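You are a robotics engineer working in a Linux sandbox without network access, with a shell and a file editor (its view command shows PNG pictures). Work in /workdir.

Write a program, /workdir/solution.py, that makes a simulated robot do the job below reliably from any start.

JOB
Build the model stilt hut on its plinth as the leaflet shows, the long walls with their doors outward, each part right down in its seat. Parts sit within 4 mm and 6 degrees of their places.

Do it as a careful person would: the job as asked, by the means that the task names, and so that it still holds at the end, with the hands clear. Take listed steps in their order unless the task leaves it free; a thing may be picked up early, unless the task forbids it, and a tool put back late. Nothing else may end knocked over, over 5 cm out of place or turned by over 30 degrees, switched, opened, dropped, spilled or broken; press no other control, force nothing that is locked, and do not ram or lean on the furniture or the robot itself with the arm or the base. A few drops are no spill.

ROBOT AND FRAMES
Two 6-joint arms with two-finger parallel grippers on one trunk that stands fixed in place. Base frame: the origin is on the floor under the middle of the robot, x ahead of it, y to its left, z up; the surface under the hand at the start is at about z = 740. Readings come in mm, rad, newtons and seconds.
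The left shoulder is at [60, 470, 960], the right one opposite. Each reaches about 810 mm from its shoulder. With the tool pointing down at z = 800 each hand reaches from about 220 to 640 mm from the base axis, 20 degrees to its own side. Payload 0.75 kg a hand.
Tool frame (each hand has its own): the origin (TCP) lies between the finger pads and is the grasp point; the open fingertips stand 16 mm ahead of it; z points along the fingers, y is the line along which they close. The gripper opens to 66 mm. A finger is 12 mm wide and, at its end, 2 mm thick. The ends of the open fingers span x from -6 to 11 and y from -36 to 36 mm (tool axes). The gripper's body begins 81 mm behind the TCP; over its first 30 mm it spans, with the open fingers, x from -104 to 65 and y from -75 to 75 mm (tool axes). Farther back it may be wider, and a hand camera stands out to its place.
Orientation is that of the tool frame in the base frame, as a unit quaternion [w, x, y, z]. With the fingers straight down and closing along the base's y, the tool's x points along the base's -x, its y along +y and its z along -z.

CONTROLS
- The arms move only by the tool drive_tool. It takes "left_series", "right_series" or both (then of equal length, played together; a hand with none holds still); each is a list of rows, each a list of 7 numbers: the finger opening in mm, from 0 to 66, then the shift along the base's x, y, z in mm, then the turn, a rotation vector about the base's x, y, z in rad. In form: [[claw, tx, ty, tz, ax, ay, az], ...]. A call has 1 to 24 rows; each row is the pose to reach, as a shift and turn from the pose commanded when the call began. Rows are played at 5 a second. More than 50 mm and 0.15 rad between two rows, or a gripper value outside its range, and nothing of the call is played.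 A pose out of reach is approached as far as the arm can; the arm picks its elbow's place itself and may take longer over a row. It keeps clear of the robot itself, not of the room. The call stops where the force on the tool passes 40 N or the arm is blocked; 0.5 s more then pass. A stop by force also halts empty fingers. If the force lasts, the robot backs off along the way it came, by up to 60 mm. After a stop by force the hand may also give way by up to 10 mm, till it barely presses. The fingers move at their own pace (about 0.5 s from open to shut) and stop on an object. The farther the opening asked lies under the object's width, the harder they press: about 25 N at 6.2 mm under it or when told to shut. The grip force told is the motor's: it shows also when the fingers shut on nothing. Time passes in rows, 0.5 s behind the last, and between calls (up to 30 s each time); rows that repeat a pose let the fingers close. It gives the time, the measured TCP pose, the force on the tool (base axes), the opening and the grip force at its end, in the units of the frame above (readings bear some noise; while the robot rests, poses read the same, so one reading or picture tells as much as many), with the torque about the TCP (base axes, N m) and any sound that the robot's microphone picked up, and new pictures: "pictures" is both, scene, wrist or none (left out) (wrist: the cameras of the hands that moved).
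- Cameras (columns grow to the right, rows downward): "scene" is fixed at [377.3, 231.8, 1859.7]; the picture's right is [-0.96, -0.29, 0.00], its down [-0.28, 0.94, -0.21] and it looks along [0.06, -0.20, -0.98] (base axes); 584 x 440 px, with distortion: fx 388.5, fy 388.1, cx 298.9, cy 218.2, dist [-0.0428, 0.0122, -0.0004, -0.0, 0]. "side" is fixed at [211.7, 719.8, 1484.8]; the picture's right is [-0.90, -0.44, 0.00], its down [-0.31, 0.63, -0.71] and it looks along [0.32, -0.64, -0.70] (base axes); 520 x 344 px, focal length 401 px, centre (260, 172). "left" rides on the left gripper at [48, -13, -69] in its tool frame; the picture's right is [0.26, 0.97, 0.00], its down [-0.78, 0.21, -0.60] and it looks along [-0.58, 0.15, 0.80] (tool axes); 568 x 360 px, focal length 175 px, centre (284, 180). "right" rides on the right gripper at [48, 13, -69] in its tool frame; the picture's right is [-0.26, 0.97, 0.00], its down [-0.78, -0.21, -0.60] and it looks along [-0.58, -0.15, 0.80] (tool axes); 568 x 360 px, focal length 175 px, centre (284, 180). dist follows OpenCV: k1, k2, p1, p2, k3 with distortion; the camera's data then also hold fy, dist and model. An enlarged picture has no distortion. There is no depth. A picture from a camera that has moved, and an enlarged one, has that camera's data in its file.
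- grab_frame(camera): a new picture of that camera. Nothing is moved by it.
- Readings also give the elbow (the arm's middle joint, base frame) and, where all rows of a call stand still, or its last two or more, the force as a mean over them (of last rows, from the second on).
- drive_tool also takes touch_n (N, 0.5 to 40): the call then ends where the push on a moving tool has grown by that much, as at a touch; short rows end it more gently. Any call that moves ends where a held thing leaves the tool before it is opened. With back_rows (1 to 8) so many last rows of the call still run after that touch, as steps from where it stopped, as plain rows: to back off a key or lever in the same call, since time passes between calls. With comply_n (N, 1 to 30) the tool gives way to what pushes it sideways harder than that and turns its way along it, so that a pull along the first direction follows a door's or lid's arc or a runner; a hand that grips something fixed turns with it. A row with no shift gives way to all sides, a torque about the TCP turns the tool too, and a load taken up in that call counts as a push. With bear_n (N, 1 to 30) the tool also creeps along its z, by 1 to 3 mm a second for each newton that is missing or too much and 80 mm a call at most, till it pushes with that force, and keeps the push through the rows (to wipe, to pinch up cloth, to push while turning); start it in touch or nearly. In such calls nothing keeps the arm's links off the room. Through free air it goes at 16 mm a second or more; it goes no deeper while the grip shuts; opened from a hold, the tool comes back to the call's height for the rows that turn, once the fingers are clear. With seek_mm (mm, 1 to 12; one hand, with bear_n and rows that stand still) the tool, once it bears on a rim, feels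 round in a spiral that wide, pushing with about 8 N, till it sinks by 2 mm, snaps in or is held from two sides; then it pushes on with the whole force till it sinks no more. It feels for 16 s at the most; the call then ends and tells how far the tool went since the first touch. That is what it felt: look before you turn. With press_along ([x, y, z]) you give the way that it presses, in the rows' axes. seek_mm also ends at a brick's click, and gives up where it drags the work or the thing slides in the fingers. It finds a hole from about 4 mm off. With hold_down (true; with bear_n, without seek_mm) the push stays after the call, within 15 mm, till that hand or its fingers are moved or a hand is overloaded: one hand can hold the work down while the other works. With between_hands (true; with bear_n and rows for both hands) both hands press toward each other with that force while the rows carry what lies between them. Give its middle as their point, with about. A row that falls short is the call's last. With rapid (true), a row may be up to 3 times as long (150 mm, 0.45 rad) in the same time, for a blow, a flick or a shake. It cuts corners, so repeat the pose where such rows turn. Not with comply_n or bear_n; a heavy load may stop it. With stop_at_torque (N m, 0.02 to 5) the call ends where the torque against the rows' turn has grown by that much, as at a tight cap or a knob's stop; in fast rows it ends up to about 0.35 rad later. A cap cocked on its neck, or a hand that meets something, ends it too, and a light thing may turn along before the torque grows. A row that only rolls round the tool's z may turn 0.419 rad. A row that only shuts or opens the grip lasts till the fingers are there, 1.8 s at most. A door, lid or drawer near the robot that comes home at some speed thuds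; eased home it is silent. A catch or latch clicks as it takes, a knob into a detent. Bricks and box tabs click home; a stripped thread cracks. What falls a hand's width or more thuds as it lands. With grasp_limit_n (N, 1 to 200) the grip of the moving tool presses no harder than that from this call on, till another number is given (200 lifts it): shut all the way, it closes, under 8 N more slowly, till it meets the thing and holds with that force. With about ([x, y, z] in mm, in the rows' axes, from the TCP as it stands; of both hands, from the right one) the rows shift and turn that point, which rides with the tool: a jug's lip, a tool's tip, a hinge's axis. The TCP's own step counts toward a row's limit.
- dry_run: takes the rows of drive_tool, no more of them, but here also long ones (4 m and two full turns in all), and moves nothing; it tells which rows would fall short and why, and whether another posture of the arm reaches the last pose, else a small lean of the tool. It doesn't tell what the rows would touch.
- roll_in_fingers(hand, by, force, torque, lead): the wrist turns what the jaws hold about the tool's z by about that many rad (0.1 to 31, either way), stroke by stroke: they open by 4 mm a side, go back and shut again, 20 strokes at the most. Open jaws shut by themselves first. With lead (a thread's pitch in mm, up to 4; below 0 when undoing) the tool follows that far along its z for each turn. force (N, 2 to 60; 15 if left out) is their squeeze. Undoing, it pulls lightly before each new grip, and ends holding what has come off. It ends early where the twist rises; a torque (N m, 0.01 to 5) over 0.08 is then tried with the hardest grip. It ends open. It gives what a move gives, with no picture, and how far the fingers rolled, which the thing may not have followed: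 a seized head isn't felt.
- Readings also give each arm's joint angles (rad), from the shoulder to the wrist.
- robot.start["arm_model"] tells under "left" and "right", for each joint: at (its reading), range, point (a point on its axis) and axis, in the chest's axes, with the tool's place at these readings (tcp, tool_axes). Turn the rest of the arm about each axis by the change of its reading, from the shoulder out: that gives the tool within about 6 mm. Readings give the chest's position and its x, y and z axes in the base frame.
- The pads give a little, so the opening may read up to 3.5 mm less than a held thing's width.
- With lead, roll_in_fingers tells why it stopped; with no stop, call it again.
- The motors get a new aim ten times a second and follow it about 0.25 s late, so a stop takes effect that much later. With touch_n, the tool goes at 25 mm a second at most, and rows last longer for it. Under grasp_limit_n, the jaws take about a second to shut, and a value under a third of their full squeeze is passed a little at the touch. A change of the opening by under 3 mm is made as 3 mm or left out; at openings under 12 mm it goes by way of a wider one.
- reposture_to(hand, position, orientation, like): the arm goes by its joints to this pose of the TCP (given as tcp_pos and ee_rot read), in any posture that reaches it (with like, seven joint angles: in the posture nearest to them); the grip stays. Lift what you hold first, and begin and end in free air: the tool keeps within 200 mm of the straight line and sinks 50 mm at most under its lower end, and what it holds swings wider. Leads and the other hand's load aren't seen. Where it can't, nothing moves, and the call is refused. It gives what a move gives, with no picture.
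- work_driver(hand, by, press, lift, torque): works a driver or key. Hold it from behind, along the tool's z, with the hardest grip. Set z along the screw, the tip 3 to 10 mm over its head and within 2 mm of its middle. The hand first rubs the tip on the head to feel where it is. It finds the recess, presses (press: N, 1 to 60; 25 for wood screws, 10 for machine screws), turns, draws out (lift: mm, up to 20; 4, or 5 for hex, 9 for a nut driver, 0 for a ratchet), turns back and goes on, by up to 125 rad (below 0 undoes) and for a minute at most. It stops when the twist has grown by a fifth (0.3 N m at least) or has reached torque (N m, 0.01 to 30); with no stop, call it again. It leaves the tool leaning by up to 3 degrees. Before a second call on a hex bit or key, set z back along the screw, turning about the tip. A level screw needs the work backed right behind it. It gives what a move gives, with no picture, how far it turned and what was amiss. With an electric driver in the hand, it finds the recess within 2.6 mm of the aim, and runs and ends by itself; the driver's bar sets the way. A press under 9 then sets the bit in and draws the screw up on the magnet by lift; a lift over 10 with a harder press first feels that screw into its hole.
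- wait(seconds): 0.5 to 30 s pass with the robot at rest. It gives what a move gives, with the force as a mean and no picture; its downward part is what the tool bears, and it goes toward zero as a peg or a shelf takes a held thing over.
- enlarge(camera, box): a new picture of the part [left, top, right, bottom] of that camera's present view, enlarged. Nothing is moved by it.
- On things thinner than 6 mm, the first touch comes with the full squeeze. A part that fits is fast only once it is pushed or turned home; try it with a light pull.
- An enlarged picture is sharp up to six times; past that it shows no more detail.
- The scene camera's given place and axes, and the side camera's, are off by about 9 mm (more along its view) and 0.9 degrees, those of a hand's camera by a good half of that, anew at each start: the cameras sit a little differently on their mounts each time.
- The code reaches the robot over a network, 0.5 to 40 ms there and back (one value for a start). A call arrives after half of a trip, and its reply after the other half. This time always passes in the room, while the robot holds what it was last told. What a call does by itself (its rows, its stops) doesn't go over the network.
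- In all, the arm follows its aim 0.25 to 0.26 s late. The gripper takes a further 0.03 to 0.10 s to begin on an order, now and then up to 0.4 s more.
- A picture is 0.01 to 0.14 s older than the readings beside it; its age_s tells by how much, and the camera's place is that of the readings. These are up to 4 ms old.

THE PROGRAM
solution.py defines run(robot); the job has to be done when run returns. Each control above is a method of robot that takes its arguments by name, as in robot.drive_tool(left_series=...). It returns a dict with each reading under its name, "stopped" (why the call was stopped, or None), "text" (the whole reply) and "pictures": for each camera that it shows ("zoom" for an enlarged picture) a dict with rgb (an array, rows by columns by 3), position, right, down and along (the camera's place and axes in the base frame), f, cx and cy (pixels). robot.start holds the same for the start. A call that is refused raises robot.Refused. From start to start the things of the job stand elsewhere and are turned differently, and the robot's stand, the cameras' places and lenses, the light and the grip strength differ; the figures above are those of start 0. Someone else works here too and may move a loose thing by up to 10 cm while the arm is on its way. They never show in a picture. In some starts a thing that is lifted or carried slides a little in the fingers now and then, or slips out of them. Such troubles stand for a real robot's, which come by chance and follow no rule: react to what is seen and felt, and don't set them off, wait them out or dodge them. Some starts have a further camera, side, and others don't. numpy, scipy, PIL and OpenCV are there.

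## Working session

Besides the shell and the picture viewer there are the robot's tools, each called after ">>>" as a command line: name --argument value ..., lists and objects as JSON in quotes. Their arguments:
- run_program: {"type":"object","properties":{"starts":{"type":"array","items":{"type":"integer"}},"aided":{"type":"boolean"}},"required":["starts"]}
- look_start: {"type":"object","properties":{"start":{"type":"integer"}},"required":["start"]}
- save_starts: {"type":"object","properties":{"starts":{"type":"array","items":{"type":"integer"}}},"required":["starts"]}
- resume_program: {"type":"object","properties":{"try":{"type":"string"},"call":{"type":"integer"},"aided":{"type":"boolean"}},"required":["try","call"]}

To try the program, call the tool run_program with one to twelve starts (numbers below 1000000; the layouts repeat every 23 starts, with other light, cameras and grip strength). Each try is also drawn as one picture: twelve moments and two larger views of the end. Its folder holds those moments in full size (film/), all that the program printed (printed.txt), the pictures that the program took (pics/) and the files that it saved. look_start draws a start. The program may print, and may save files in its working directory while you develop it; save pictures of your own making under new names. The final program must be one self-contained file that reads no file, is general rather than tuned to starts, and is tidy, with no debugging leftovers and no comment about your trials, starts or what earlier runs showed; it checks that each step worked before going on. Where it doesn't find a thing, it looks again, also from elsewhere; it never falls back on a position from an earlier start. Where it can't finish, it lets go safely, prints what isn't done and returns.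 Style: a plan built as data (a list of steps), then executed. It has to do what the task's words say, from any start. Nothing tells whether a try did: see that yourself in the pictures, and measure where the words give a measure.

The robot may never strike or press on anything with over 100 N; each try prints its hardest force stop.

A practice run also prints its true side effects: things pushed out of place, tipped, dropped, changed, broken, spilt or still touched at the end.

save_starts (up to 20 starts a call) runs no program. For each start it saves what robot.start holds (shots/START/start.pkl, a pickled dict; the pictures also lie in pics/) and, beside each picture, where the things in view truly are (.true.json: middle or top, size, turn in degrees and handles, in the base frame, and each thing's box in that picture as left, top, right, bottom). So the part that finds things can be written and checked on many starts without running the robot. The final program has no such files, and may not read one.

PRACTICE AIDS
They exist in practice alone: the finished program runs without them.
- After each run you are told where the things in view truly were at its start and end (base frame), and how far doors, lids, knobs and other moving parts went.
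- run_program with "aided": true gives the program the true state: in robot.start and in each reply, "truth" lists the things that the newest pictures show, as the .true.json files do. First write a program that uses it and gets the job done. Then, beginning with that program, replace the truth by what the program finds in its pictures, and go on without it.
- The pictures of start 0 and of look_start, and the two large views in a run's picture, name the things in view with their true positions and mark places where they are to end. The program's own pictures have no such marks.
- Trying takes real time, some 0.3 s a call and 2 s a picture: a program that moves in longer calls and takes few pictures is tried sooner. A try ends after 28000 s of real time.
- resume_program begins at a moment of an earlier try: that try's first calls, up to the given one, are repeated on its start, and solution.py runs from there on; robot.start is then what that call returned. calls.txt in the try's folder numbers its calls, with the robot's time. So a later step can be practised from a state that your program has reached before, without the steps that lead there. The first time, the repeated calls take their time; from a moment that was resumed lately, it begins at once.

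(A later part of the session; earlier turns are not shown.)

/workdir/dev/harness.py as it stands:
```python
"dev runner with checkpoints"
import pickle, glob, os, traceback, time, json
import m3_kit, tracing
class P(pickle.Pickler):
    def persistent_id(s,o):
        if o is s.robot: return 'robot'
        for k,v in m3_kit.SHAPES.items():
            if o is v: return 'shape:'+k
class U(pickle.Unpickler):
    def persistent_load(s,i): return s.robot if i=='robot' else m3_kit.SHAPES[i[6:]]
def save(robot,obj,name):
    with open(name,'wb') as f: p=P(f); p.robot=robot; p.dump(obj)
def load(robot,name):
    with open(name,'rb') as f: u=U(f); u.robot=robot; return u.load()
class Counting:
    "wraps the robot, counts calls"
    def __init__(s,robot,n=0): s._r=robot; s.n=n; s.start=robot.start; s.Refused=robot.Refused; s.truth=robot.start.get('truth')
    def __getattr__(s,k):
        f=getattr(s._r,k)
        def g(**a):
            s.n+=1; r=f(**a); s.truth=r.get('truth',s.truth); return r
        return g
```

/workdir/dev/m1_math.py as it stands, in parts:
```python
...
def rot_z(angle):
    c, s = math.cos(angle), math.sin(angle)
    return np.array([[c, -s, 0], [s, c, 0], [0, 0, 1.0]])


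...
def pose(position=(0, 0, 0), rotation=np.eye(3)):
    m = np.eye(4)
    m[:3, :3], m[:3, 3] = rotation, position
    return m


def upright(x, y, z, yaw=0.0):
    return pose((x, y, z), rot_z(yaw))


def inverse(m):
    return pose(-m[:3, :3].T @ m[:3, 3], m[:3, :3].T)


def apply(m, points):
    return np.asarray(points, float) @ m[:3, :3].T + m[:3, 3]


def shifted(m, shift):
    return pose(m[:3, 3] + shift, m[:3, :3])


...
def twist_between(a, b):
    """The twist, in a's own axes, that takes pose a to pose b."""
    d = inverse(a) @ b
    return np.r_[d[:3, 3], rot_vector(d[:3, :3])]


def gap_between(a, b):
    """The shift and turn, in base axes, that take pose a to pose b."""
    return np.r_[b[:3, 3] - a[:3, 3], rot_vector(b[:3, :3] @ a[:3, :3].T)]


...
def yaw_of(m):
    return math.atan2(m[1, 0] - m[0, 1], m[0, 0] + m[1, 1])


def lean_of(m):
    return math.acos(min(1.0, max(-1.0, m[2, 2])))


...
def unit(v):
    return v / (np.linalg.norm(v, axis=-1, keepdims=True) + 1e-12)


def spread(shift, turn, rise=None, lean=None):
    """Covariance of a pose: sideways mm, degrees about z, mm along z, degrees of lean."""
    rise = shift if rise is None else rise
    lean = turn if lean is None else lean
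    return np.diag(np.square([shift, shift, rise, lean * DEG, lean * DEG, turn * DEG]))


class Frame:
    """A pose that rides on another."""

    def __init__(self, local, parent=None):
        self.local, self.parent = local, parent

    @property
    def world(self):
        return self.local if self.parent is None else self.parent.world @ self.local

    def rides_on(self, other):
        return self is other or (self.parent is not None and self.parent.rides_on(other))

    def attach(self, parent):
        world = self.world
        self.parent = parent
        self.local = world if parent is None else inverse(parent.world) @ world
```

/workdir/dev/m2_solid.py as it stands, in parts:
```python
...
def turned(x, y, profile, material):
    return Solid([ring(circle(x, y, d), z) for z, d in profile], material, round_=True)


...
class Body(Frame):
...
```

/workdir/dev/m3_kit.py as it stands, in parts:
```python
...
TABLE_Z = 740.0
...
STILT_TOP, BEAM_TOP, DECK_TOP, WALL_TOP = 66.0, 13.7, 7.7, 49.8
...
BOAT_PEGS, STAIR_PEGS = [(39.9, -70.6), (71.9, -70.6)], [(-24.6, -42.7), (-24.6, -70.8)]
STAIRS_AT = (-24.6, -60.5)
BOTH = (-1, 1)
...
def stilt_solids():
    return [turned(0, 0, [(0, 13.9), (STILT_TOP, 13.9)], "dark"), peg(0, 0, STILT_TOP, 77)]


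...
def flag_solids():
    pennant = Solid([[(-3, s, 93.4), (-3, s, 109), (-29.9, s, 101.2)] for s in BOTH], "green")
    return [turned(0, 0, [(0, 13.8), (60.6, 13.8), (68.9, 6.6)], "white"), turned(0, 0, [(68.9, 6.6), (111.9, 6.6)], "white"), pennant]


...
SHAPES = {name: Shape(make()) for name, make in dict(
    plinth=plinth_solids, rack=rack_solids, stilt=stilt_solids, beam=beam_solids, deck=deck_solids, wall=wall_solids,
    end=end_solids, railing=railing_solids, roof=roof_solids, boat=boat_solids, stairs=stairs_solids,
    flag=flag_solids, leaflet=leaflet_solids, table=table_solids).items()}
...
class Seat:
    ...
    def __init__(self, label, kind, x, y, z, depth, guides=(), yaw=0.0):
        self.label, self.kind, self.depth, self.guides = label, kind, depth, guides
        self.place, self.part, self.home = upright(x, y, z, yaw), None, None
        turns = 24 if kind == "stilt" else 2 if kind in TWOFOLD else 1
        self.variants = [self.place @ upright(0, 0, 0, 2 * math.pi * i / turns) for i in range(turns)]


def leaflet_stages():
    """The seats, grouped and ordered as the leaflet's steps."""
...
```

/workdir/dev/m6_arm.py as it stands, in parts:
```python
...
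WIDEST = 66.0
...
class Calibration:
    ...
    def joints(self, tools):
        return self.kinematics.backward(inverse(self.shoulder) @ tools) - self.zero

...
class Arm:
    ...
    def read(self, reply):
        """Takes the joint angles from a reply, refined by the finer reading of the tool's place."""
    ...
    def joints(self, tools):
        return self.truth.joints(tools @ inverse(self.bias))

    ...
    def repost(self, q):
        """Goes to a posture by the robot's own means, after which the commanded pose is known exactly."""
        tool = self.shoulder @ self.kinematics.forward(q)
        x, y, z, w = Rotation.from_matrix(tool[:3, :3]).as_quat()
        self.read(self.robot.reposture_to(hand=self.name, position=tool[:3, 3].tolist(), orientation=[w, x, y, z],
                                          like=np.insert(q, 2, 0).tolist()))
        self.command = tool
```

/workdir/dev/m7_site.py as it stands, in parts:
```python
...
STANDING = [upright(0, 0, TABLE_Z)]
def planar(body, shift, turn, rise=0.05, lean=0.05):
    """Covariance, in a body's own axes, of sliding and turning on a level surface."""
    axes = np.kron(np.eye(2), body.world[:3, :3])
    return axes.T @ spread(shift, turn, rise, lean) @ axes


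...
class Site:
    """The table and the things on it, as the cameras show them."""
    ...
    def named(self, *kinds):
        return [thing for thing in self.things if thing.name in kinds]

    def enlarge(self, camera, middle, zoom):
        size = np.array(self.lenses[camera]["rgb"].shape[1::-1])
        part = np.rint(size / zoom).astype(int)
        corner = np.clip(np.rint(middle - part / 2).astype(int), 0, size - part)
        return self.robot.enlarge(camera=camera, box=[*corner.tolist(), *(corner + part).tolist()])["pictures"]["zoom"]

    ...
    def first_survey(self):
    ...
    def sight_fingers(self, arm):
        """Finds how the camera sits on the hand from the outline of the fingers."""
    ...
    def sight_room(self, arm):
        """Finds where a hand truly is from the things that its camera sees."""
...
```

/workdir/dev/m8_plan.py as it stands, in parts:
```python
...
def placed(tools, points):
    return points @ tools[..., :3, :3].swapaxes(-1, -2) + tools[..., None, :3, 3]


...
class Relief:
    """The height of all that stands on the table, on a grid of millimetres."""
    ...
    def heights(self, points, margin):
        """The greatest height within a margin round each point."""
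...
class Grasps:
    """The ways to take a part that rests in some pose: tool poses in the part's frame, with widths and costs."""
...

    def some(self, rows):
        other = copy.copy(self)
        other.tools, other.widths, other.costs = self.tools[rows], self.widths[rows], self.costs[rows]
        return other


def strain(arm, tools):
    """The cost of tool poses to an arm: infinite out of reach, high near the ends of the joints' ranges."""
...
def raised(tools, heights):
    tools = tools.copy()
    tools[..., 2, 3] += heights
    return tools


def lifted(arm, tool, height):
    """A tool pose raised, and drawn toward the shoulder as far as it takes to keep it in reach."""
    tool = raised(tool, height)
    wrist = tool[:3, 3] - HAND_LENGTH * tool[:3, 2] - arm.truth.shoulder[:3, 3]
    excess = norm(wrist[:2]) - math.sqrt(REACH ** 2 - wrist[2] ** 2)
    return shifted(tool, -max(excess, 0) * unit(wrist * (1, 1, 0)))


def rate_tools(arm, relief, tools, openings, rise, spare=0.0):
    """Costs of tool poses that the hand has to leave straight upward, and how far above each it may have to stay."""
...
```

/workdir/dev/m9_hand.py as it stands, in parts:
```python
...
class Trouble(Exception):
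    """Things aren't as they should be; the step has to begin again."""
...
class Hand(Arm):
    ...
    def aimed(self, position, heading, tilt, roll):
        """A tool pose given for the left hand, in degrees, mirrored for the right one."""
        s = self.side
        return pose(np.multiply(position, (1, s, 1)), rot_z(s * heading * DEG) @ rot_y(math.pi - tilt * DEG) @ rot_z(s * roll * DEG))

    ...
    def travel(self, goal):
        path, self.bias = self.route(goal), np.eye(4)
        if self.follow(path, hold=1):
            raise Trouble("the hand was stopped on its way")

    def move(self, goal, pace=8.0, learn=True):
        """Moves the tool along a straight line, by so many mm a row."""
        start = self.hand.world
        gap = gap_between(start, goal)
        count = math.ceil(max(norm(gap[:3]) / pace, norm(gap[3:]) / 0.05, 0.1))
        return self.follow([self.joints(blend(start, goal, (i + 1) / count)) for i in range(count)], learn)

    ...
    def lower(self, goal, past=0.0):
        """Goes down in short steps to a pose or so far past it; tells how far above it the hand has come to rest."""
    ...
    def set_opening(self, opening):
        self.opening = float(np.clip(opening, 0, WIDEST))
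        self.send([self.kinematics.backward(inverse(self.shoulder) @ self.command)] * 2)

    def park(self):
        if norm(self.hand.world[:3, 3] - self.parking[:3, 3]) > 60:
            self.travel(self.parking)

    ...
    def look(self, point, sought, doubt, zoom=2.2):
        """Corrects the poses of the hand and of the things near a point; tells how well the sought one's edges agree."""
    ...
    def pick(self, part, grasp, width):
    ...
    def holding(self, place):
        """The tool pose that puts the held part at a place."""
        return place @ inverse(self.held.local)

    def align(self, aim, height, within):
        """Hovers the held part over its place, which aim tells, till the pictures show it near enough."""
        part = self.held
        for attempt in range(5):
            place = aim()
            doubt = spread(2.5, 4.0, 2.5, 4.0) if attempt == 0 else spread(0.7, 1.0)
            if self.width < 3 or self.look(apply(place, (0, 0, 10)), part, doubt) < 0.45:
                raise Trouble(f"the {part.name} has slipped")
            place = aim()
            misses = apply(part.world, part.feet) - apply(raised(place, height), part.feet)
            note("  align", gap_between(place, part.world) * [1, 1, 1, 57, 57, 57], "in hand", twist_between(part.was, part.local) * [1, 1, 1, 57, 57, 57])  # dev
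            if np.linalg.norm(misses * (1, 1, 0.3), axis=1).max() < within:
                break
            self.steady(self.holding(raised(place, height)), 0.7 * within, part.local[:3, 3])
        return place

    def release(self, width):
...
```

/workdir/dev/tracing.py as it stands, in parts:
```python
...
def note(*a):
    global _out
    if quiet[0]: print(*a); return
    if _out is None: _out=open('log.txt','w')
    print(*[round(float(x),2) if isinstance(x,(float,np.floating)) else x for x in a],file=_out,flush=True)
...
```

View /workdir/v/a.png

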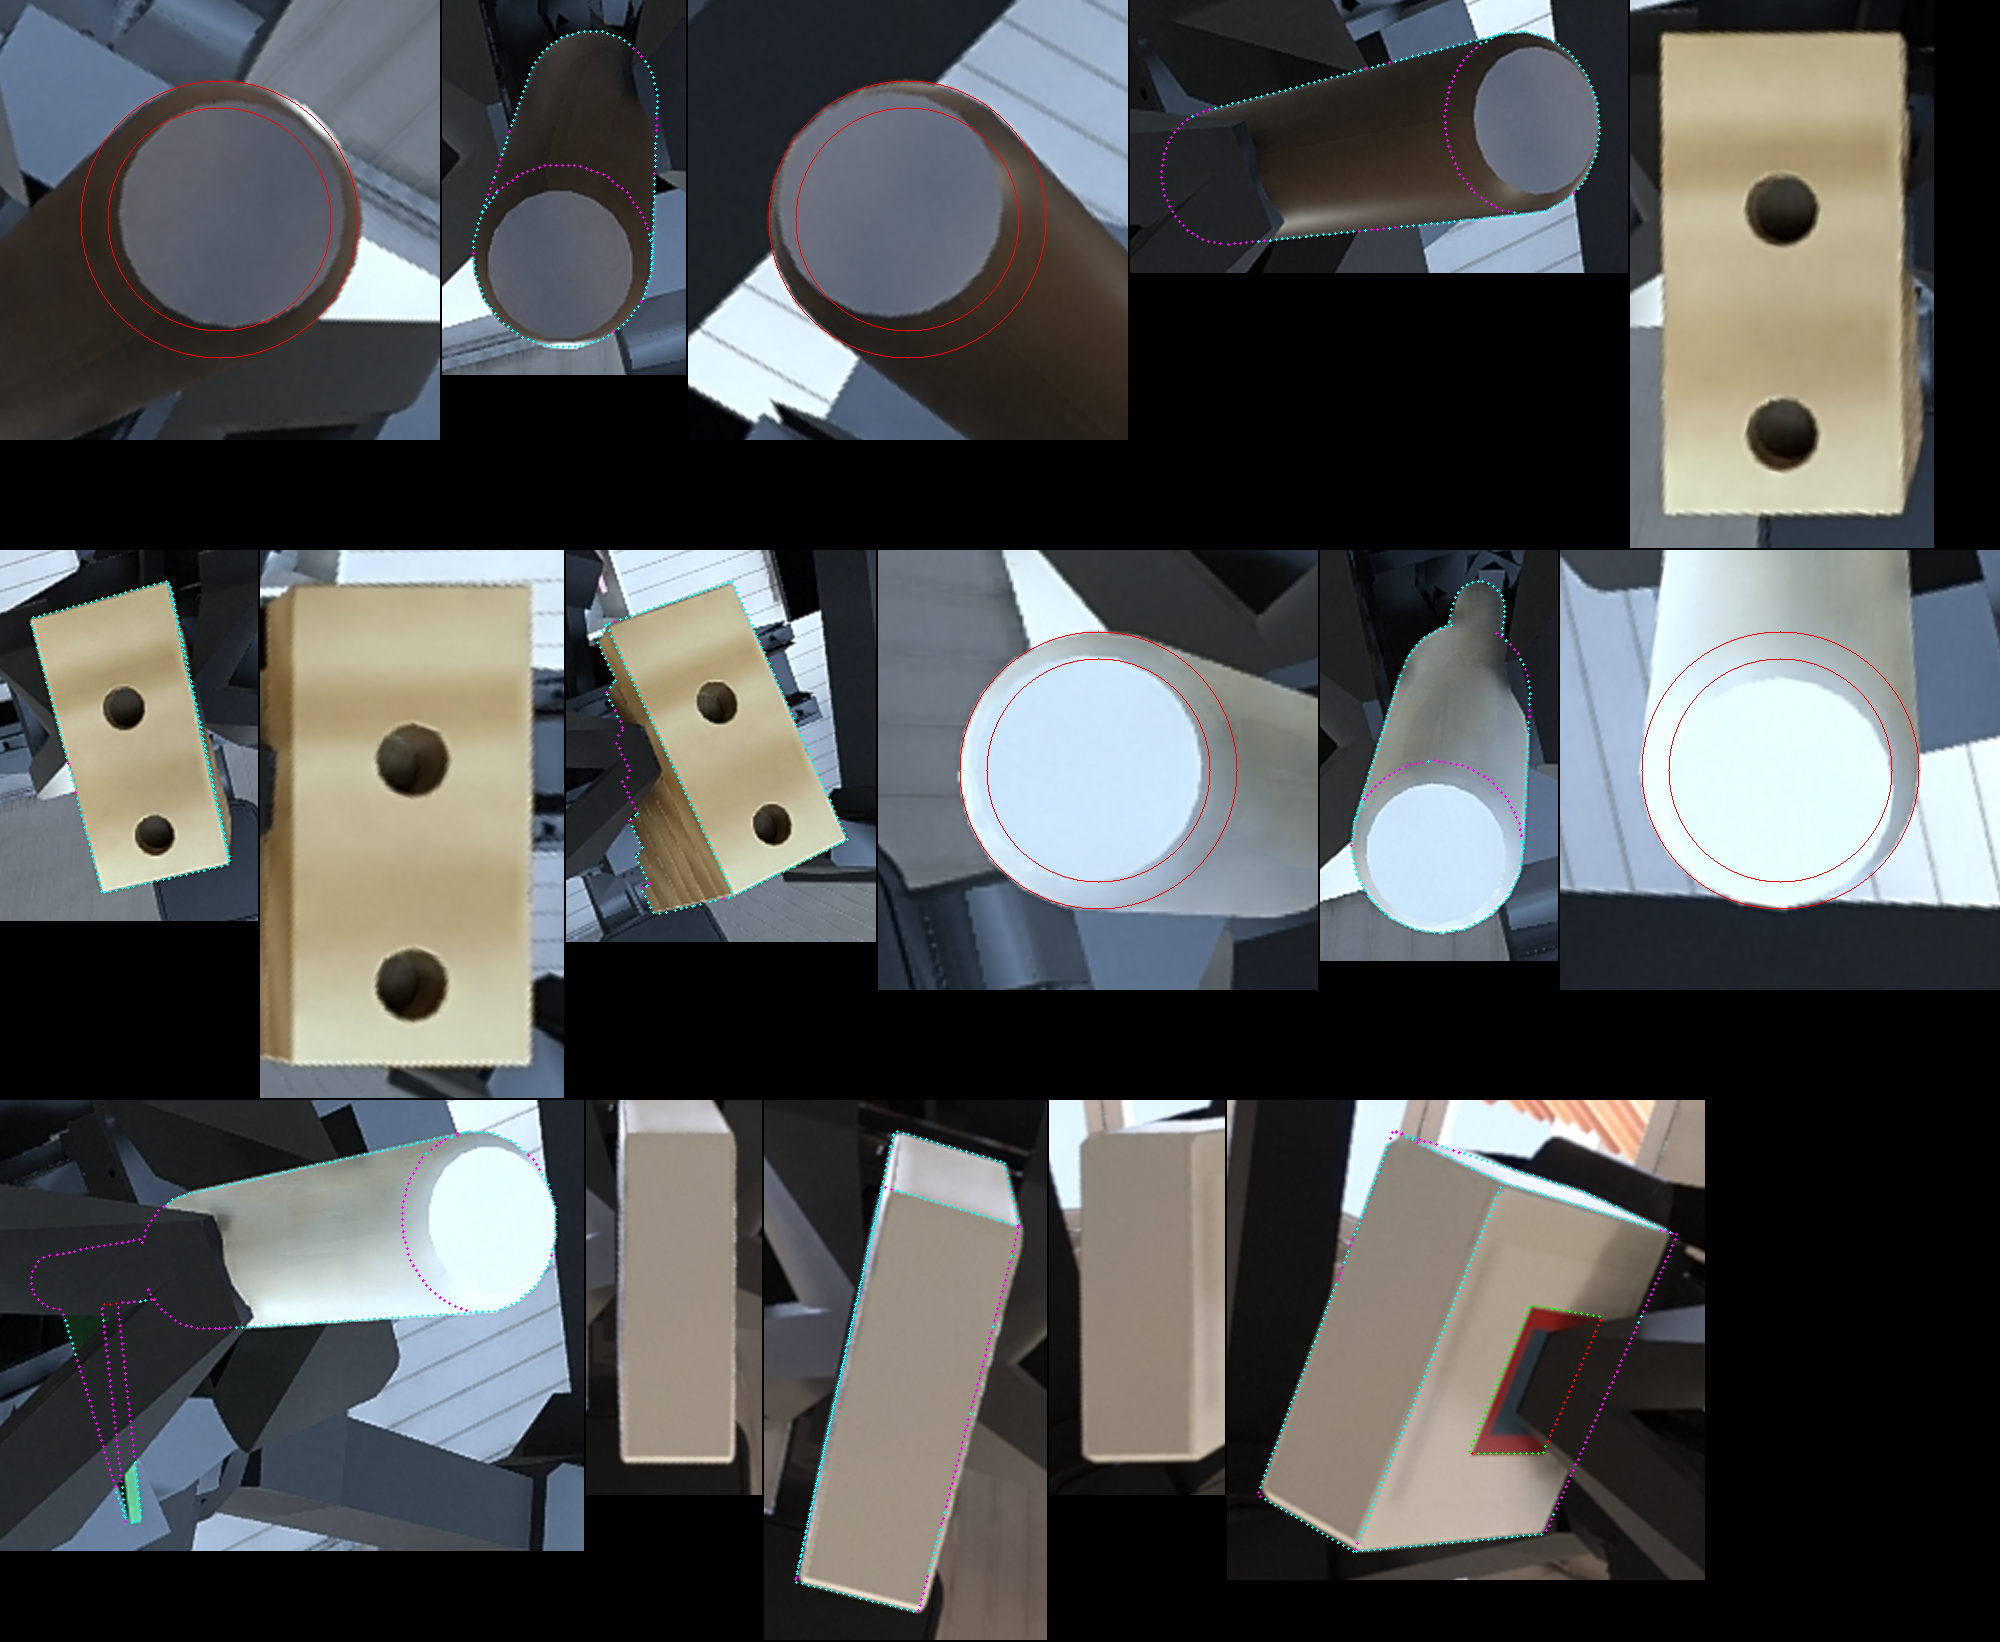

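```bash
cd /workdir && python3 - <<'EOF'
p='dev/m3_kit.py'; s=open(p).read()
s=s.replace("STAIRS_AT = (-24.6, -60.5)","STAIRS_AT = (-24.6, -62.8)")
s=s.replace("turned(0, 0, [(0, 13.9), (STILT_TOP, 13.9)], \"dark\")","turned(0, 0, [(0, 11.2), (2.3, 13.9), (STILT_TOP, 13.9)], \"dark\")")
s=s.replace("turned(0, 0, [(0, 13.8), (60.6, 13.8)","turned(0, 0, [(0, 11.2), (2.3, 13.8), (60.6, 13.8)")
open(p,'w').write(s)
EOF
cat > dev/m10_build.py <<'EOF'
from m9_hand import *
import collections
# ---------------------------------------------------------------- choosing how to carry a part

Carry = collections.namedtuple("Carry", "cost hand part grasp width place lift seat")
NO_CARRY = Carry(np.inf, *[None] * 7)
RELAY_COST = 3.0


class Planner:
    def __init__(self, site, hands):
        self.site, self.hands, self.grasps = site, hands, {}
        self.random = np.random.default_rng(0)

    def grasps_of(self, kind):
        if kind not in self.grasps:
            self.grasps[kind] = Grasps(kind, STANDING[0])
        return self.grasps[kind]

    def pick_costs(self, hand, relief, place, grasps):
        return rate_tools(hand, relief, place @ grasps.tools, np.minimum(grasps.widths + 9, WIDEST), 30)[0]

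    def seat_costs(self, hand, relief, seat, grasps):
        """For each grasp: the cost of seating a part with it, the variant of the seat, and the height to let go at."""
        tools = (self.site.plinth.world @ np.array(seat.variants))[:, None] @ grasps.tools
        openings = np.tile(np.minimum(grasps.widths + 5, WIDEST), len(tools))
        rated = rate_tools(hand, relief, tools.reshape(-1, 4, 4), openings, seat.depth + 12, seat.spare)
        costs, lifts = (a.reshape(len(tools), -1) for a in rated)
        variants = costs.argmin(0)
        return costs.min(0), variants, lifts[variants, np.arange(len(variants))]

    def free_places(self, part, rest, count=6000):
        """Poses in which a part could rest on the table, well clear of all else."""
        x, y, yaw = self.random.uniform((-280, -420, -math.pi), (120, 420, math.pi), (count, 3)).T
        middle = apply(rest, part.shape.core) * (1, 1, 0) + (0, 0, TABLE_Z)
        places = np.array([upright(*spot) for spot in zip(x, y, 0 * x, yaw)]) @ shifted(rest, -middle)
        outline = placed(places, part.shape.start[::3])
        places, outline = self.site.table.world @ places, outline[..., 0].min(1)
        relief = Relief([thing for thing in self.site.things if thing is not part])
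        clear = relief.heights(placed(places, part.shape.start), 12).max(1) < TABLE_Z + 1
        return places[clear & (outline > SHAPES["table"].low[0] + 12)][:1200]

    def best_at(self, places, options, rough):
        """For each place, the cheapest of some (hand, relief, grasps) options there: its cost, option and grasp."""
        best = np.full((3, len(places)), np.inf)
        for i, (hand, relief, grasps) in enumerate(options):
            tools = places[:, None] @ grasps.tools
            costs = strain(hand, tools) + grasps.costs
            if not rough:
                rows = np.nonzero(np.isfinite(costs) & (costs <= np.sort(costs, axis=1)[:, :6][:, -1:]))
                costs[:] = np.inf
                costs[rows] = grasps.costs[rows[1]] + rate_tools(hand, relief, tools[rows], np.minimum(grasps.widths[rows[1]] + 9, WIDEST), 30)[0]
            better = costs.min(1) < best[0]
            best[:, better] = np.array([costs.min(1), np.full(len(places), i), costs.argmin(1)])[:, better]
        return best

    def relay(self, part, takes, gives):
        """The best carry that puts a part down where a hand can take it again for its seat."""
        places = self.free_places(part, STANDING[0])
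        rough = self.best_at(places, takes, True)[0] + self.best_at(places, gives, True)[0]
        places = places[np.argsort(rough)[:min(150, np.isfinite(rough).sum())]]
        if not len(places):
            return NO_CARRY
        first, second = self.best_at(places, takes, False), self.best_at(places, gives, False)
        i = np.argmin(first[0] + second[0])
        if np.isinf(first[0, i] + second[0, i]):
            return NO_CARRY
        (hand, _, grasps), g = takes[int(first[1, i])], int(first[2, i])
        return Carry(first[0, i] + second[0, i], hand, part, grasps.tools[g], grasps.widths[g], places[i], 0.0, None)

    def next_carry(self, seat, parts):
        """The best next carry toward filling a seat with one of these parts."""
        grasps, best, relays = self.grasps_of(seat.kind), NO_CARRY, []
        seated = {hand: self.seat_costs(hand, hand.relief(), seat, grasps) for hand in self.hands}
        for part in parts:
            relief = self.hands[0].relief(part)
            picks = {hand: self.pick_costs(hand, relief, part.world, grasps) for hand in self.hands}
            for hand, (costs, variants, lifts) in seated.items():
                costs = costs + picks[hand] + grasps.costs
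                g = costs.argmin()
                if costs[g] < best.cost:
                    best = Carry(costs[g], hand, part, grasps.tools[g], grasps.widths[g], seat.variants[variants[g]], lifts[g], seat)
            takes = [(hand, relief, grasps.varied(picks[hand])) for hand in self.hands if np.isfinite(picks[hand]).any()]
            gives = [(hand, relief, grasps.varied(seated[hand][0])) for hand in self.hands if np.isfinite(seated[hand][0]).any()]
            if takes and gives:
                relays.append((sum(min(g.costs.min() for _, _, g in side) for side in (takes, gives)), part, takes, gives))
        for least, part, takes, gives in sorted(relays, key=lambda item: item[0]):
            if least + RELAY_COST < best.cost:
                carry = self.relay(part, takes, gives)
                best = min(best, carry._replace(cost=carry.cost + RELAY_COST), key=lambda c: c.cost)
        return best


# ---------------------------------------------------------------- the job

TOUR = [((380, 300, 960), -30, 0, 0), ((420, 120, 950), -45, 25, 80), ((470, 200, 960), 0, 30, -100),
        ((400, 60, 950), -80, 30, 0), ((450, 250, 950), -20, 20, 160)]


class Builder:
    def __init__(self, robot):
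        self.site = Site(robot)
        self.hands = [Hand(self.site, name) for name in ("left", "right")]
        self.planner, self.stages = Planner(self.site, self.hands), leaflet_stages()

    def survey(self):
        for hand in self.hands:
            hand.repost(hand.joints(hand.parking))
        self.site.first_survey()

    def calibrate(self, hand):
        self.clear_for(hand)
        hand.travel(hand.aimed((400, 330, 1000), -20, 0, 0))
        for opening in (30, WIDEST):
            hand.set_opening(opening)
            self.site.sight_fingers(hand)
        for view in TOUR:
            hand.travel(hand.aimed(*view))
            self.site.sight_room(hand)

    def clear_for(self, hand):
        for other in self.hands:
            if other is not hand:
                other.park()

    def loose(self, kind):
        return [part for part in self.site.named(kind) if part.parent is not self.site.plinth]

    def guided(self, seat, place):
        """A seat's place, shifted and turned as the parts that guide it are seen to stand."""
        if not seat.guides:
            return self.site.plinth.world @ place
        given = np.array([(x, y, place[2, 3] + seat.depth) for _, (x, y) in seat.guides])
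        seen = np.array([apply(guide.part.local @ inverse(guide.part.home), point) for (guide, _), point in zip(seat.guides, given)])
        turn = rot_z(math.asin(np.cross(unit(given[1] - given[0]), unit(seen[1] - seen[0]))[2]))
        return self.site.plinth.world @ pose((seen.mean(0) - turn @ given.mean(0)) * (1, 1, 0), turn) @ place

    def put_down(self, carry):
        hand, part = carry.hand, carry.part
        hand.travel(lifted(hand, hand.holding(carry.place), 18))
        hand.align(lambda: carry.place, np.zeros((1, 3)), 6, 3.0)
        note("  rests", hand.lower(hand.holding(carry.place), 1.5))
        hand.release(carry.width)
        part.local = carry.place
        hand.look(apply(part.world, part.shape.middle), part, planar(part, 3, 3))

    def insert(self, carry):
        hand, part, seat = carry.hand, carry.part, carry.seat
        feet = np.array([apply(inverse(carry.place), (x, y, carry.place[2, 3])) for _, (x, y) in seat.guides] or [(0, 0, 0)])
        aim = lambda: self.guided(seat, carry.place)
        hand.travel(lifted(hand, hand.holding(raised(aim(), seat.depth)), 14))
        for attempt in range(4):
            place = hand.align(aim, feet, seat.depth + 3, 0.7)
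            above = hand.lower(hand.holding(raised(place, carry.lift)), 0 if carry.lift else 2.0) + carry.lift
            note("  rests", above)  # dev
            if above < max(carry.lift + 2, seat.depth - 5):
                break
            hand.look(apply(place, (0, 0, 10)), part, spread(1, 2))  # dev
            note("  stuck at", gap_between(aim(), part.world) * [1, 1, 1, 57, 57, 57])  # dev
            hand.move(hand.holding(raised(place, seat.depth + 8)), 4.0, learn=False)
        else:
            raise Trouble("stuck")
        hand.release(carry.width)
        part.parent, part.local, part.home, seat.part = self.site.plinth, carry.place, carry.place, part
        hand.look(apply(place, part.shape.middle), part, spread(1, 1.5, 3, 2))
        note("  seated", twist_between(part.home, part.local) * [1, 1, 1, 57, 57, 57])  # dev

    def fill(self, stage):
        seat = max((seat for seat in stage if seat.part is None), key=lambda seat: (self.site.plinth.world @ seat.place)[0, 3])
        while seat.part is None:
            carry = self.planner.next_carry(seat, self.loose(seat.kind))
            if not np.isfinite(carry.cost):
                raise Trouble("no way")
            hand, part = carry.hand, carry.part
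            note("==", seat.label, "" if carry.seat else "RELAY", hand.name, "cost", carry.cost, "lift", carry.lift, "tilt", lean_of(-(carry.grasp)) / DEG, "at", carry.grasp[:3, 3], "t", hand.reply["t"])  # dev
            self.clear_for(hand)
            hand.pick(part, carry.grasp, carry.width)
            part.was = part.local  # dev
            (self.insert if carry.seat else self.put_down)(carry)


def make_plan(builder):
    plan = [("survey", builder.survey, ())] + [("calibrate", builder.calibrate, (hand,)) for hand in builder.hands]
    return plan + [(seat.kind, builder.fill, (stage,)) for stage in builder.stages for seat in stage]
EOF
python3 - <<'EOF'
p='/workdir/dev/m8_plan.py'; s=open(p).read()
s=s.replace('''    def some(self, rows):
        other = copy.copy(self)
        other.tools, other.widths, other.costs = self.tools[rows], self.widths[rows], self.costs[rows]
        return other
''','''    def varied(self, extra):
        """With extra costs added, the cheapest grasp of each orientation."""
        costs, other = self.costs + extra, copy.copy(self)
        order = np.argsort(costs)[:np.isfinite(costs).sum()]
        rows = order[np.sort(np.unique(np.round(self.tools[order, :3, :3] + 0.00123, 2), axis=0, return_index=True)[1])[:60]]
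        other.tools, other.widths, other.costs = self.tools[rows], self.widths[rows], costs[rows]
        return other
''')
open(p,'w').write(s)
p='/workdir/dev/m7_site.py'; s=open(p).read()
s=s.replace('''    def enlarge(self, camera''','''    @property
    def plinth(self):
        return self.named("plinth")[0]

    def enlarge(self, camera''')
open(p,'w').write(s)
p='/workdir/dev/m3_kit.py'; s=open(p).read()
s=s.replace('''        self.place, self.part, self.home = upright(x, y, z, yaw), None, None
''','''        self.place, self.part, self.spare = upright(x, y, z, yaw), None, min(depth - 4.5, 38.0)
''')
open(p,'w').write(s)
p='/workdir/dev/m9_hand.py'; s=open(p).read()
s=s.replace("def align(self, aim, height, within):","def align(self, aim, feet, height, within):").replace("part.feet","feet")
s=s.replace("else spread(0.7, 1.0)","else spread(0.25, 0.3)")
open(p,'w').write(s)
EOF
cat > dev/t28.py <<'EOF'
"offline: plan all carries on a layout"
import sys; sys.path.insert(0,'/workdir/dev')
from t22 import *
from m10_build import *
TRUE=[(528,5,0),(474,-74,0),(572,59,0),(469,-38,0),(522,50,0),(531,44,0),(541,-27,0),(492,90,0),(542,-121,0),(577,-20,0),(546,-51,0),(507,-75,0),(540,-84,0),(548,-25,0),(478,-70,0),(485,-102,0),(419,25,0),(477,76,0),(458,73,0),(546,-133,0),(484,24,0),(577,30,0),(581,-11,0)]
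def world(n):
    s,shot=load(n); b=Builder(s.robot); s=b.site; tab,cam,th=pickle.load(open('v/lay%d.pkl'%n,'rb')); s.table.local=tab; s.things=[Body(k,SHAPES[k],m) for k,m in th]
    x,y,yaw=TRUE[n-23]; P=s.plinth.world; D=upright(x,y,740,yaw_of(P))@inverse(P)
    for t in s.things+[s.table]: t.local=D@t.local
    return b
def one(n):
    b=world(n); P=b.site.plinth; out=''; t=time.time()
    for stage in b.stages:
        for seat in sorted(stage,key=lambda e:-(P.world@e.place)[0,3]):
            out+=' '+seat.kind[:2]
            for k in range(3):
                if not b.loose(seat.kind): out+='?'; break
                c=b.planner.next_carry(seat,b.loose(seat.kind))
                if not np.isfinite(c.cost): out+='!!'; b.site.things.remove(b.loose(seat.kind)[0]); break
                out+='%s%.0f'%(c.hand.name[0].upper(),c.cost)+('^' if c.lift else '')
                if c.seat: b.site.things.remove(c.part); break
                c.part.local=c.place
            b.site.things.append(Body(seat.kind,SHAPES[seat.kind],seat.place,P))
    return '%d (%d,%d,%d) t%.0f'%(n-23,*P.world[:2,3],yaw_of(P.world)/DEG,time.time()-t)+out
if __name__=='__main__':
    ns=[int(a)+23 for a in sys.argv[1:]] or range(23,46)
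    with mp.Pool(2) as p:
        for r in p.imap(one,ns): print(r,flush=True)
EOF
python3 dev/t28.py
```

```text
0 (528,5,-96) t8 stL3 stR3 stL2 stL2 beL2 beL3 deL9R4 deL5^ waR3 waR2 enR6L2 enR3^ raR7L3 ra!! roR4 roR7R2 st!! boR2 flL1
1 (473,-74,83) t7 stR2 stR2 stL2 stL2 beL2 beL5R1 deL4 deL4^ waR1 waR1 enR1 enR1 raR3 raR1 roR1 roR2 bo!! st!! flL5R1
2 (572,59,-90) t9 stL2 stL4 stL2 stL2 beL2 beL3 de!! deL4^ wa!! waR6L2 enR6L2 enR8L4^ raR7L3 raR4 roR5L2 ro!! stL1 boR3 flL1
3 (469,-38,-87) t7 stR2 stL2 stL2 stL2 beL6R1 be!! deL3 deL4^ waR1 waR1 enR1 enR3^ raR2 raR4 roR1 roR2 stL3 boR6R1 flL1
4 (521,50,-85) t8 stL3 stL2 stL2 stL1 beL3 beL2 deL3 deL3^ waR6L2 waR3 enR4^ enR5L1 raR3 raR7L2 roR3 roR6L2 stL1 boR2 flL1
5 (530,44,-91) t8 stL2 stL3 stL1 stL2 beL1 beL3 deL4 deL4^ waR7L3 waR3 enR5L2 enR4^ raR8L2 raR3 roL3 roR8R4 st!! boR2 flL1
6 (540,-26,-92) t8 stL3 stR3 stL2 stL3 beL2 beR2 deL9R4 deL6^ waR4 waR2 enR7L3^ enR3 raR8L3 raR3 roR3 roR3 stL6L1 boR1 flL1
7 (492,90,-87) t8 stL2 stL2 stL1 stL1 beL1 beL1 deL2 deL3^ waL2 waL1 enL3 enR4L1 raL3 raR6L2 roR5L1 roR5L2 stL2 boR2 flL1
8 (542,-121,-91) t8 stR2 stR2 stR3 stR3 beR1 beL5R1 deL8R3 deL9R3^ waR2 waR1 enR3 enR1 raR3 raR2 roR2 roR2 stL7R1 boR1 flL2
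9 (577,-20,-90) t7 stL4 stR4 stL2 stL3 beL3 beR2 de!! deL7^ wa!! waR3 enR8L4^ enR4^ raR8L3 raR3 roR8L3 roR5 stL4 boR2 flL1
10 (546,-51,-84) t7 stR2 stL3 stR2 stL2 beR2 beL4 de!! deL5^ wa!! waR2 enR2 enR7R3^ raR2 raR10L4 roR1 roL4 st!! boR1 flL1
11 (507,-75,-89) t5 stR3 stL3 st? st? beL6R1 be!! de!! deL5^ waR2 waR1 enR1 enR4^ raR2 raR4 roR1 roR3 st!! boR1 fl?
12 (539,-84,1) t8 stR2 stR3 stR2 stL2 beL6R3 beL3 de!! deL6^ waR1 waR1 enR4^ enR1 ra!! raR2 roR2 roR2 boR2 stL6R1 flL5R1
13 (548,-25,-90) t7 stL3 stR3 stL2 stR3 beL2 beR2 de!! deL6^ wa!! waR3 enL4^ enR3^ raR8L3 raR3 roR3 roR4 stL6L1 boR1 flL1
14 (478,-70,-90) t6 stR2 stR2 stL2 stR2 beR1 beL6R2 deL5 deL5^ waR1 waR1 enR2 enR1 raR3 raR3 roR2 ro!! stR3 boR1 flL1
15 (485,-102,-92) t6 stR2 stR2 stR2 stR3 beR3 beR3 deL8R3 deL6^ waR1 waR1 enR1 enR1 raR3 raR2 roR1 roR2 st!! boR1 flR1
16 (419,25,-167) t6 stL2 stL1 stL2 stL1 beL1 beL2 deL3 deL3^ waR1 waR1 enR3^ enR1 raR4 raR2 roR1 roR2 stL1 boR4 flL1
17 (477,75,175) t7 stL2 stL2 stL1 stL1 beL2 be!! deL1 deL3^ waL2 waL1 enR3^ enR3^ raR4 raR2 roR2 roL2 stL3 boR5L2 flL6L3
18 (457,73,-89) t7 stL2 stL1 stL1 stL1 beL1 beL1 deL2 deL3^ waR4L1 waL2 en? en? raR3 raR6L2 roR3 roR5L1 stL1 boR1 flL1
19 (546,-133,96) t7 stR1 stR2 stR2 stR2 beR2 beL5R1 deL8R3 deL6^ waR1 waR1 enR1 enR1 raR2 raR2 roR1 roR2 st!! bo!! fl?
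20 (484,23,-89) t7 stL3 stL2 stL2 stL1 beR2 beL1 deL3 deL4^ waR3 waR2 enR3^ enR5L1 raR2 raR6L2 roR2 roR3 stL2 boR2 flL1
21 (576,29,-89) t10 stL10R5 stL3 stL3 stL2 beL6 beL3 de!! deL5^ wa!! waR7L3 enR5^ enR7L3^ raR4 raR9L3 roR9L4 roR9L4 stL6L1 boR2 flL1
22 (581,-11,-104) t8 stL6 stR3 stL2 stL3 beL3 beL8L4 de!! de!! waR5 waR2 enL5^ enR4^ raR8L4 raR5 roL3 roR7R3 stL6L1 boR2 flL1
```

```bash
cd /workdir && cat > solution.py <<'EOF'
import sys; sys.path.insert(0,'/workdir/dev')
from m10_build import *
import harness, traceback
def run(robot):
    robot=harness.Counting(robot)
    b=Builder(robot); plan=make_plan(b)
    for i,(name,action,args) in enumerate(plan):
        harness.save(robot,(b,robot.n),'ck%02d.pkl'%i); note('STEP',i,name,'call',robot.n)
        try: action(*args)
        except Exception: note(traceback.format_exc()); break
EOF
cat > dev/brief.sh <<'EOF'
#!/bin/bash
# brief.sh rundir : short view of the log
grep -E "^==|^STEP|rests|seated|stuck|Error|Trouble|TROUBLE|line [0-9]+|^!" $1/log.txt | cut -c1-170 | awk '/^STEP/{printf "\n%s %s c%s",$2,$3,$NF;next} {gsub(/ +/," "); printf " |%s",$0} END{print ""}'
EOF
chmod +x dev/brief.sh
```

```text
(no output)
```

>>> run_program --starts '[7,16]'

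```text
start 7: the program ran to its end; ended at 554 s after 628 calls; force stops 0; side effects: hut wall1 is still touched; picture: runs/021_start7/film.png
truly, at the start (base frame, mm): hut plinth middle [492.0, 90.0, 755.0], turned -88.0 degrees; dark stilt middle [339.0, 299.0, 782.0], turned -91.0 degrees; dark stilt middle [338.0, 253.0, 782.0], turned -91.0 degrees; dark stilt middle [337.0, 207.0, 782.0], turned -91.0 degrees; dark stilt middle [336.0, 161.0, 782.0], turned -91.0 degrees; dark beam middle [435.0, 254.0, 754.0], turned -90.0 degrees; deck board middle [613.0, 409.0, 747.0], turned -161.0 degrees; long wall middle [322.0, -176.0, 768.0], turned 96.0 degrees; white end wall middle [452.0, -69.0, 764.0], turned -107.0 degrees; roof half middle [540.0, -147.0, 762.0], turned -83.0 degrees; white railing middle [346.0, -4.0, 756.0], turned 0.0 degrees; dark beam middle [454.0, 306.0, 754.0], turned -103.0 degrees; deck board middle [369.0, 484.0, 747.0], turned 88.0 degrees; long wall middle [277.0, -24.0, 768.0], turned -81.0 degrees; white end wall middle [427.0, -120.0, 764.0], turned -103.0 degrees; roof half middle [559.0, -257.0, 762.0], turned -162.0 degrees
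truly, at the end (base frame, mm): hut plinth middle [492.0, 90.0, 755.0], turned -88.0 degrees; dark stilt middle [491.0, 166.0, 771.0], turned 167.0 degrees; dark stilt middle [479.0, 51.0, 785.0], turned 148.0 degrees; dark stilt middle [558.0, 139.0, 785.0], turned -167.0 degrees; dark stilt middle [563.0, 53.0, 785.0], turned -167.0 degrees; dark beam middle [522.0, 49.0, 827.0], turned 91.0 degrees; deck board middle [429.0, 136.0, 777.0], turned 84.0 degrees; long wall middle [546.0, 96.0, 886.0], turned 94.0 degrees; white end wall middle [452.0, -69.0, 764.0], turned -107.0 degrees; roof half middle [540.0, -147.0, 762.0], turned -83.0 degrees; white railing middle [346.0, -4.0, 756.0], turned 0.0 degrees; dark beam middle [512.0, 141.0, 812.0], turned 88.0 degrees; deck board middle [547.0, 90.0, 839.0], turned 95.0 degrees; long wall middle [277.0, -24.0, 768.0], turned -81.0 degrees; white end wall middle [427.0, -120.0, 764.0], turned -103.0 degrees; roof half middle [559.0, -257.0, 762.0], turned -162.0 degrees

start 16: the program ran to its end; ended at 517 s after 530 calls; force stops 0; side effects: hut wall2 is still touched; picture: runs/021_start16/film.png
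truly, at the start (base frame, mm): hut plinth middle [419.0, 25.0, 755.0], turned -167.0 degrees; dark stilt middle [315.0, 321.0, 782.0], turned -90.0 degrees; dark stilt middle [315.0, 275.0, 782.0], turned -90.0 degrees; dark stilt middle [315.0, 229.0, 782.0], turned -90.0 degrees; dark stilt middle [315.0, 183.0, 782.0], turned -90.0 degrees; dark beam middle [418.0, 223.0, 754.0], turned 90.0 degrees; deck board middle [461.0, 328.0, 747.0], turned -11.0 degrees; long wall middle [292.0, -187.0, 768.0], turned -82.0 degrees; white end wall middle [422.0, -146.0, 764.0], turned -78.0 degrees; roof half middle [551.0, -188.0, 762.0], turned 127.0 degrees; white railing middle [475.0, -428.0, 756.0], turned -179.0 degrees; dark beam middle [665.0, 325.0, 754.0], turned -166.0 degrees; deck board middle [481.0, 461.0, 747.0], turned -34.0 degrees; long wall middle [370.0, -178.0, 768.0], turned 95.0 degrees; white end wall middle [384.0, -302.0, 764.0], turned -124.0 degrees; roof half middle [557.0, -308.0, 762.0], turned 69.0 degrees
truly, at the end (base frame, mm): hut plinth middle [419.0, 25.0, 755.0], turned -167.0 degrees; dark stilt middle [412.0, 39.0, 771.0], turned 105.0 degrees; dark stilt middle [399.0, -49.0, 785.0], turned 147.0 degrees; dark stilt middle [462.0, 50.0, 784.0], turned 11.0 degrees; dark stilt middle [481.0, -32.0, 784.0], turned -171.0 degrees; dark beam middle [472.0, 10.0, 826.0], turned -167.0 degrees; deck board middle [424.0, 31.0, 831.0], turned -171.0 degrees; long wall middle [438.0, -24.0, 865.0], turned 15.0 degrees; white end wall middle [422.0, -146.0, 764.0], turned -78.0 degrees; roof half middle [551.0, -188.0, 762.0], turned 127.0 degrees; white railing middle [475.0, -428.0, 756.0], turned -179.0 degrees; dark beam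 middle [390.0, -5.0, 817.0], turned -168.0 degrees; deck board middle [438.0, -23.0, 836.0], turned 8.0 degrees; long wall middle [420.0, 28.0, 879.0], turned -168.0 degrees; white end wall middle [384.0, -302.0, 764.0], turned -124.0 degrees; roof half middle [557.0, -308.0, 762.0], turned 69.0 degrees
```

```bash
cd /workdir; dev/brief.sh runs/021_start7; dev/brief.sh runs/021_start16
```

```text
0 survey c0
1 calibrate c11
2 calibrate c28
3 stilt c46 |== back right stilt left cost 1.96 lift 0.0 tilt 23.0 at [-0.91 0.91 59.6 ] t 57.2 | rests -1.31 | seated [ 0.55 -0.03 -1.55 0.63 0.86 0.07]
4 stilt c96 |== back left stilt left cost 1.54 lift 0.0 tilt 12.0 at [ 0.25 -0.15 59.18] t 137.3 | rests 15.81 | stuck at [ 2.81 0.45 16.13 0.97 -0.88 -0.01] | rests -1.37 | seated [ 0.51 0.56 -1.3 0.15 0.51 0.1 ]
5 stilt c163 |== front right stilt left cost 1.46 lift 0.0 tilt 12.0 at [ 0.28 -0.08 59.18] t 189.7 | rests -0.71 | seated [ 0.34 0.52 -0.94 0.11 0.11 -0.04]
6 stilt c198 |== front left stilt left cost 1.22 lift 0.0 tilt 0.0 at [-1. -1.73 58. ] t 225.0 | rests 16.43 | stuck at [ 0.98 -0.56 16.83 0.1 1.55 -0.22] | rests 16.49 | stuck at [ 0.66 0.26 16.28 1.25 0.48 -0.39] | rests 12.94 | seated [ 1.25 0.43 -0.6 -1.15 0.61 -0.01]
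7 beam c257 |== right beam left cost 1.27 lift 0.0 tilt 23.0 at [ 0. -4.97 16.96] t 268.8 | rests 0.2 | seated [-0.1 0.58 0.12 0.17 -0.8 0.18]
8 beam c303 |== left beam left cost 0.78 lift 0.0 tilt 12.0 at [ 0. -3.62 17.4 ] t 314.1 | rests 10.38 | stuck at [ 3.49 -2.04 10.51 -0.51 -0.87 0. ] | rests -0.4 | seated [ 1.13 -2.3 -5.84 9.42 -1.51 0.65]
9 deck c371 |== back deck board left cost 1.87 lift 0.0 tilt 23.0 at [15.57 0. 16.96] t 369.7 | rests 7.06 | seated [-1.24 1.42 5.94 0.15 -7.5 1.88]
10 deck c420 |== front deck board left cost 4.55 lift 11.0 tilt 12.0 at [32.09 0. 18.38] t 415.2 | rests 13.39 | stuck at [ 1.62 -0.04 14.71 1.9 -0.96 0.58] | rests 14.49 | stuck at [ 1.83 -1.62 13.46 0.04 0.31 0.25] | rests 13.48 | stuck at [ 1.75 -1.6 13.42 1.26 -0.72 0.51] | rests 11.55 | seated [ 0.32 -0.4 -5.05 -0.66 1.78 0.75]
11 wall c500 |== back long wall left cost 2.28 lift 0.0 tilt 40.0 at [14.61 0. 51.78] t 472.9 | rests 8.51 | stuck at [ 0.89 -2.14 8.46 -0.5 0.48 0.03] | rests 7.65 | stuck at [ 1.22 -4.55 7.35 -0.84 0.01 1.09] | rests 4.96 | stuck at [ 0.02 0.67 5.52 -0.21 -0.12 -0.02] | rests 5.1 | stuck at [ 1.22 -1.7 4.67 -0.58 0.04 -0.09] | File "solution.py", line 9, in run | File "/workdir/dev/m10_build.py", line 179, in fill | File "/workdir/dev/m10_build.py", line 162, in insert | raise Trouble("stuck") |m9_hand.Trouble: stuck

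0 survey c0
1 calibrate c12
2 calibrate c29
3 stilt c47 |== back left stilt left cost 2.01 lift 0.0 tilt 32.0 at [-1.27 2.2 59.46] t 57.2 | rests -0.39 | seated [ 0.39 -0.14 -0.55 0.56 0.42 0.03]
4 stilt c97 |== front left stilt left cost 1.41 lift 0.0 tilt 12.0 at [-0.15 0.25 59.18] t 135.3 | rests -1.19 | seated [-0.76 0.05 -1.22 -0.65 0.16 0.07]
5 stilt c128 |== back right stilt left cost 1.62 lift 0.0 tilt 23.0 at [-1.11 0.64 59.6 ] t 167.7 | rests -0.84 | seated [ 0.59 0.35 -1.25 0.41 0.62 0.01]
6 stilt c167 |== front right stilt left cost 1.28 lift 0.0 tilt 12.0 at [-1.81 -3.13 58.2 ] t 205.3 | rests 15.17 | stuck at [ 2.06 0.98 15.17 0.7 2.11 -0.07] | rests 13.82 | stuck at [ 0.03 -0.17 14.58 0.12 2.97 -0.25] | rests 9.45 | seated [ 0.03 0.73 -0.89 -2.65 0.23 -0. ]
7 beam c262 |== left beam left cost 1.19 lift 0.0 tilt 12.0 at [ 0. -13.12 17.4 ] t 267.8 | rests 0.41 | seated [-0.63 -0.17 0.39 0.4 -0.94 0.36]
8 beam c308 |== right beam left cost 2.36 lift 0.0 tilt 23.0 at [ 0. 23.97 16.96] t 308.8 | rests -1.3 | seated [ -0.3 1.3 -6.56 -11.36 1.07 -0.37]
9 deck c354 |== back deck board left cost 2.94 lift 0.0 tilt 40.0 at [17.27 0. 15.16] t 347.2 | rests 9.03 | seated [ 0.13 -1.02 6.94 -0.96 -7.26 -1.56]
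10 deck c393 |== front deck board left cost 4.75 lift 10.8 tilt 12.0 at [38.78 0. 17.4 ] t 390.4 | rests 10.99 | seated [ 0.23 -0.87 1.42 0.12 -3.59 -0.05]
11 wall c422 |== back long wall right cost 0.61 lift 0.0 tilt 12.0 at [-3.62 0. 42. ] t 93.7 | rests 3.27 | stuck at [-0.34 0.28 3.31 -0.39 1.14 0.23] | rests 3.61 | stuck at [ 2.62 2.88 4.44 0.67 -1.57 0.31] | rests 0.26 | seated [ 0.32 -1.36 1.66 -2.58 0.93 0.88]
12 wall c497 |== front long wall right cost 1.14 lift 0.0 tilt 23.0 at [-9.72 0. 43.4 ] t 479.6 | rests 4.08 | stuck at [ 4.26 1.25 3.64 -2.01 4.6 -0.1 ] | File "solution.py", line 9, in run | File "/workdir/dev/m10_build.py", line 179, in fill | File "/workdir/dev/m10_build.py", line 153, in insert | File "/workdir/dev/m9_hand.py", line 176, in align | raise Trouble(f"the {part.name} has slipped") |m9_hand.Trouble: the wall has slipped
```

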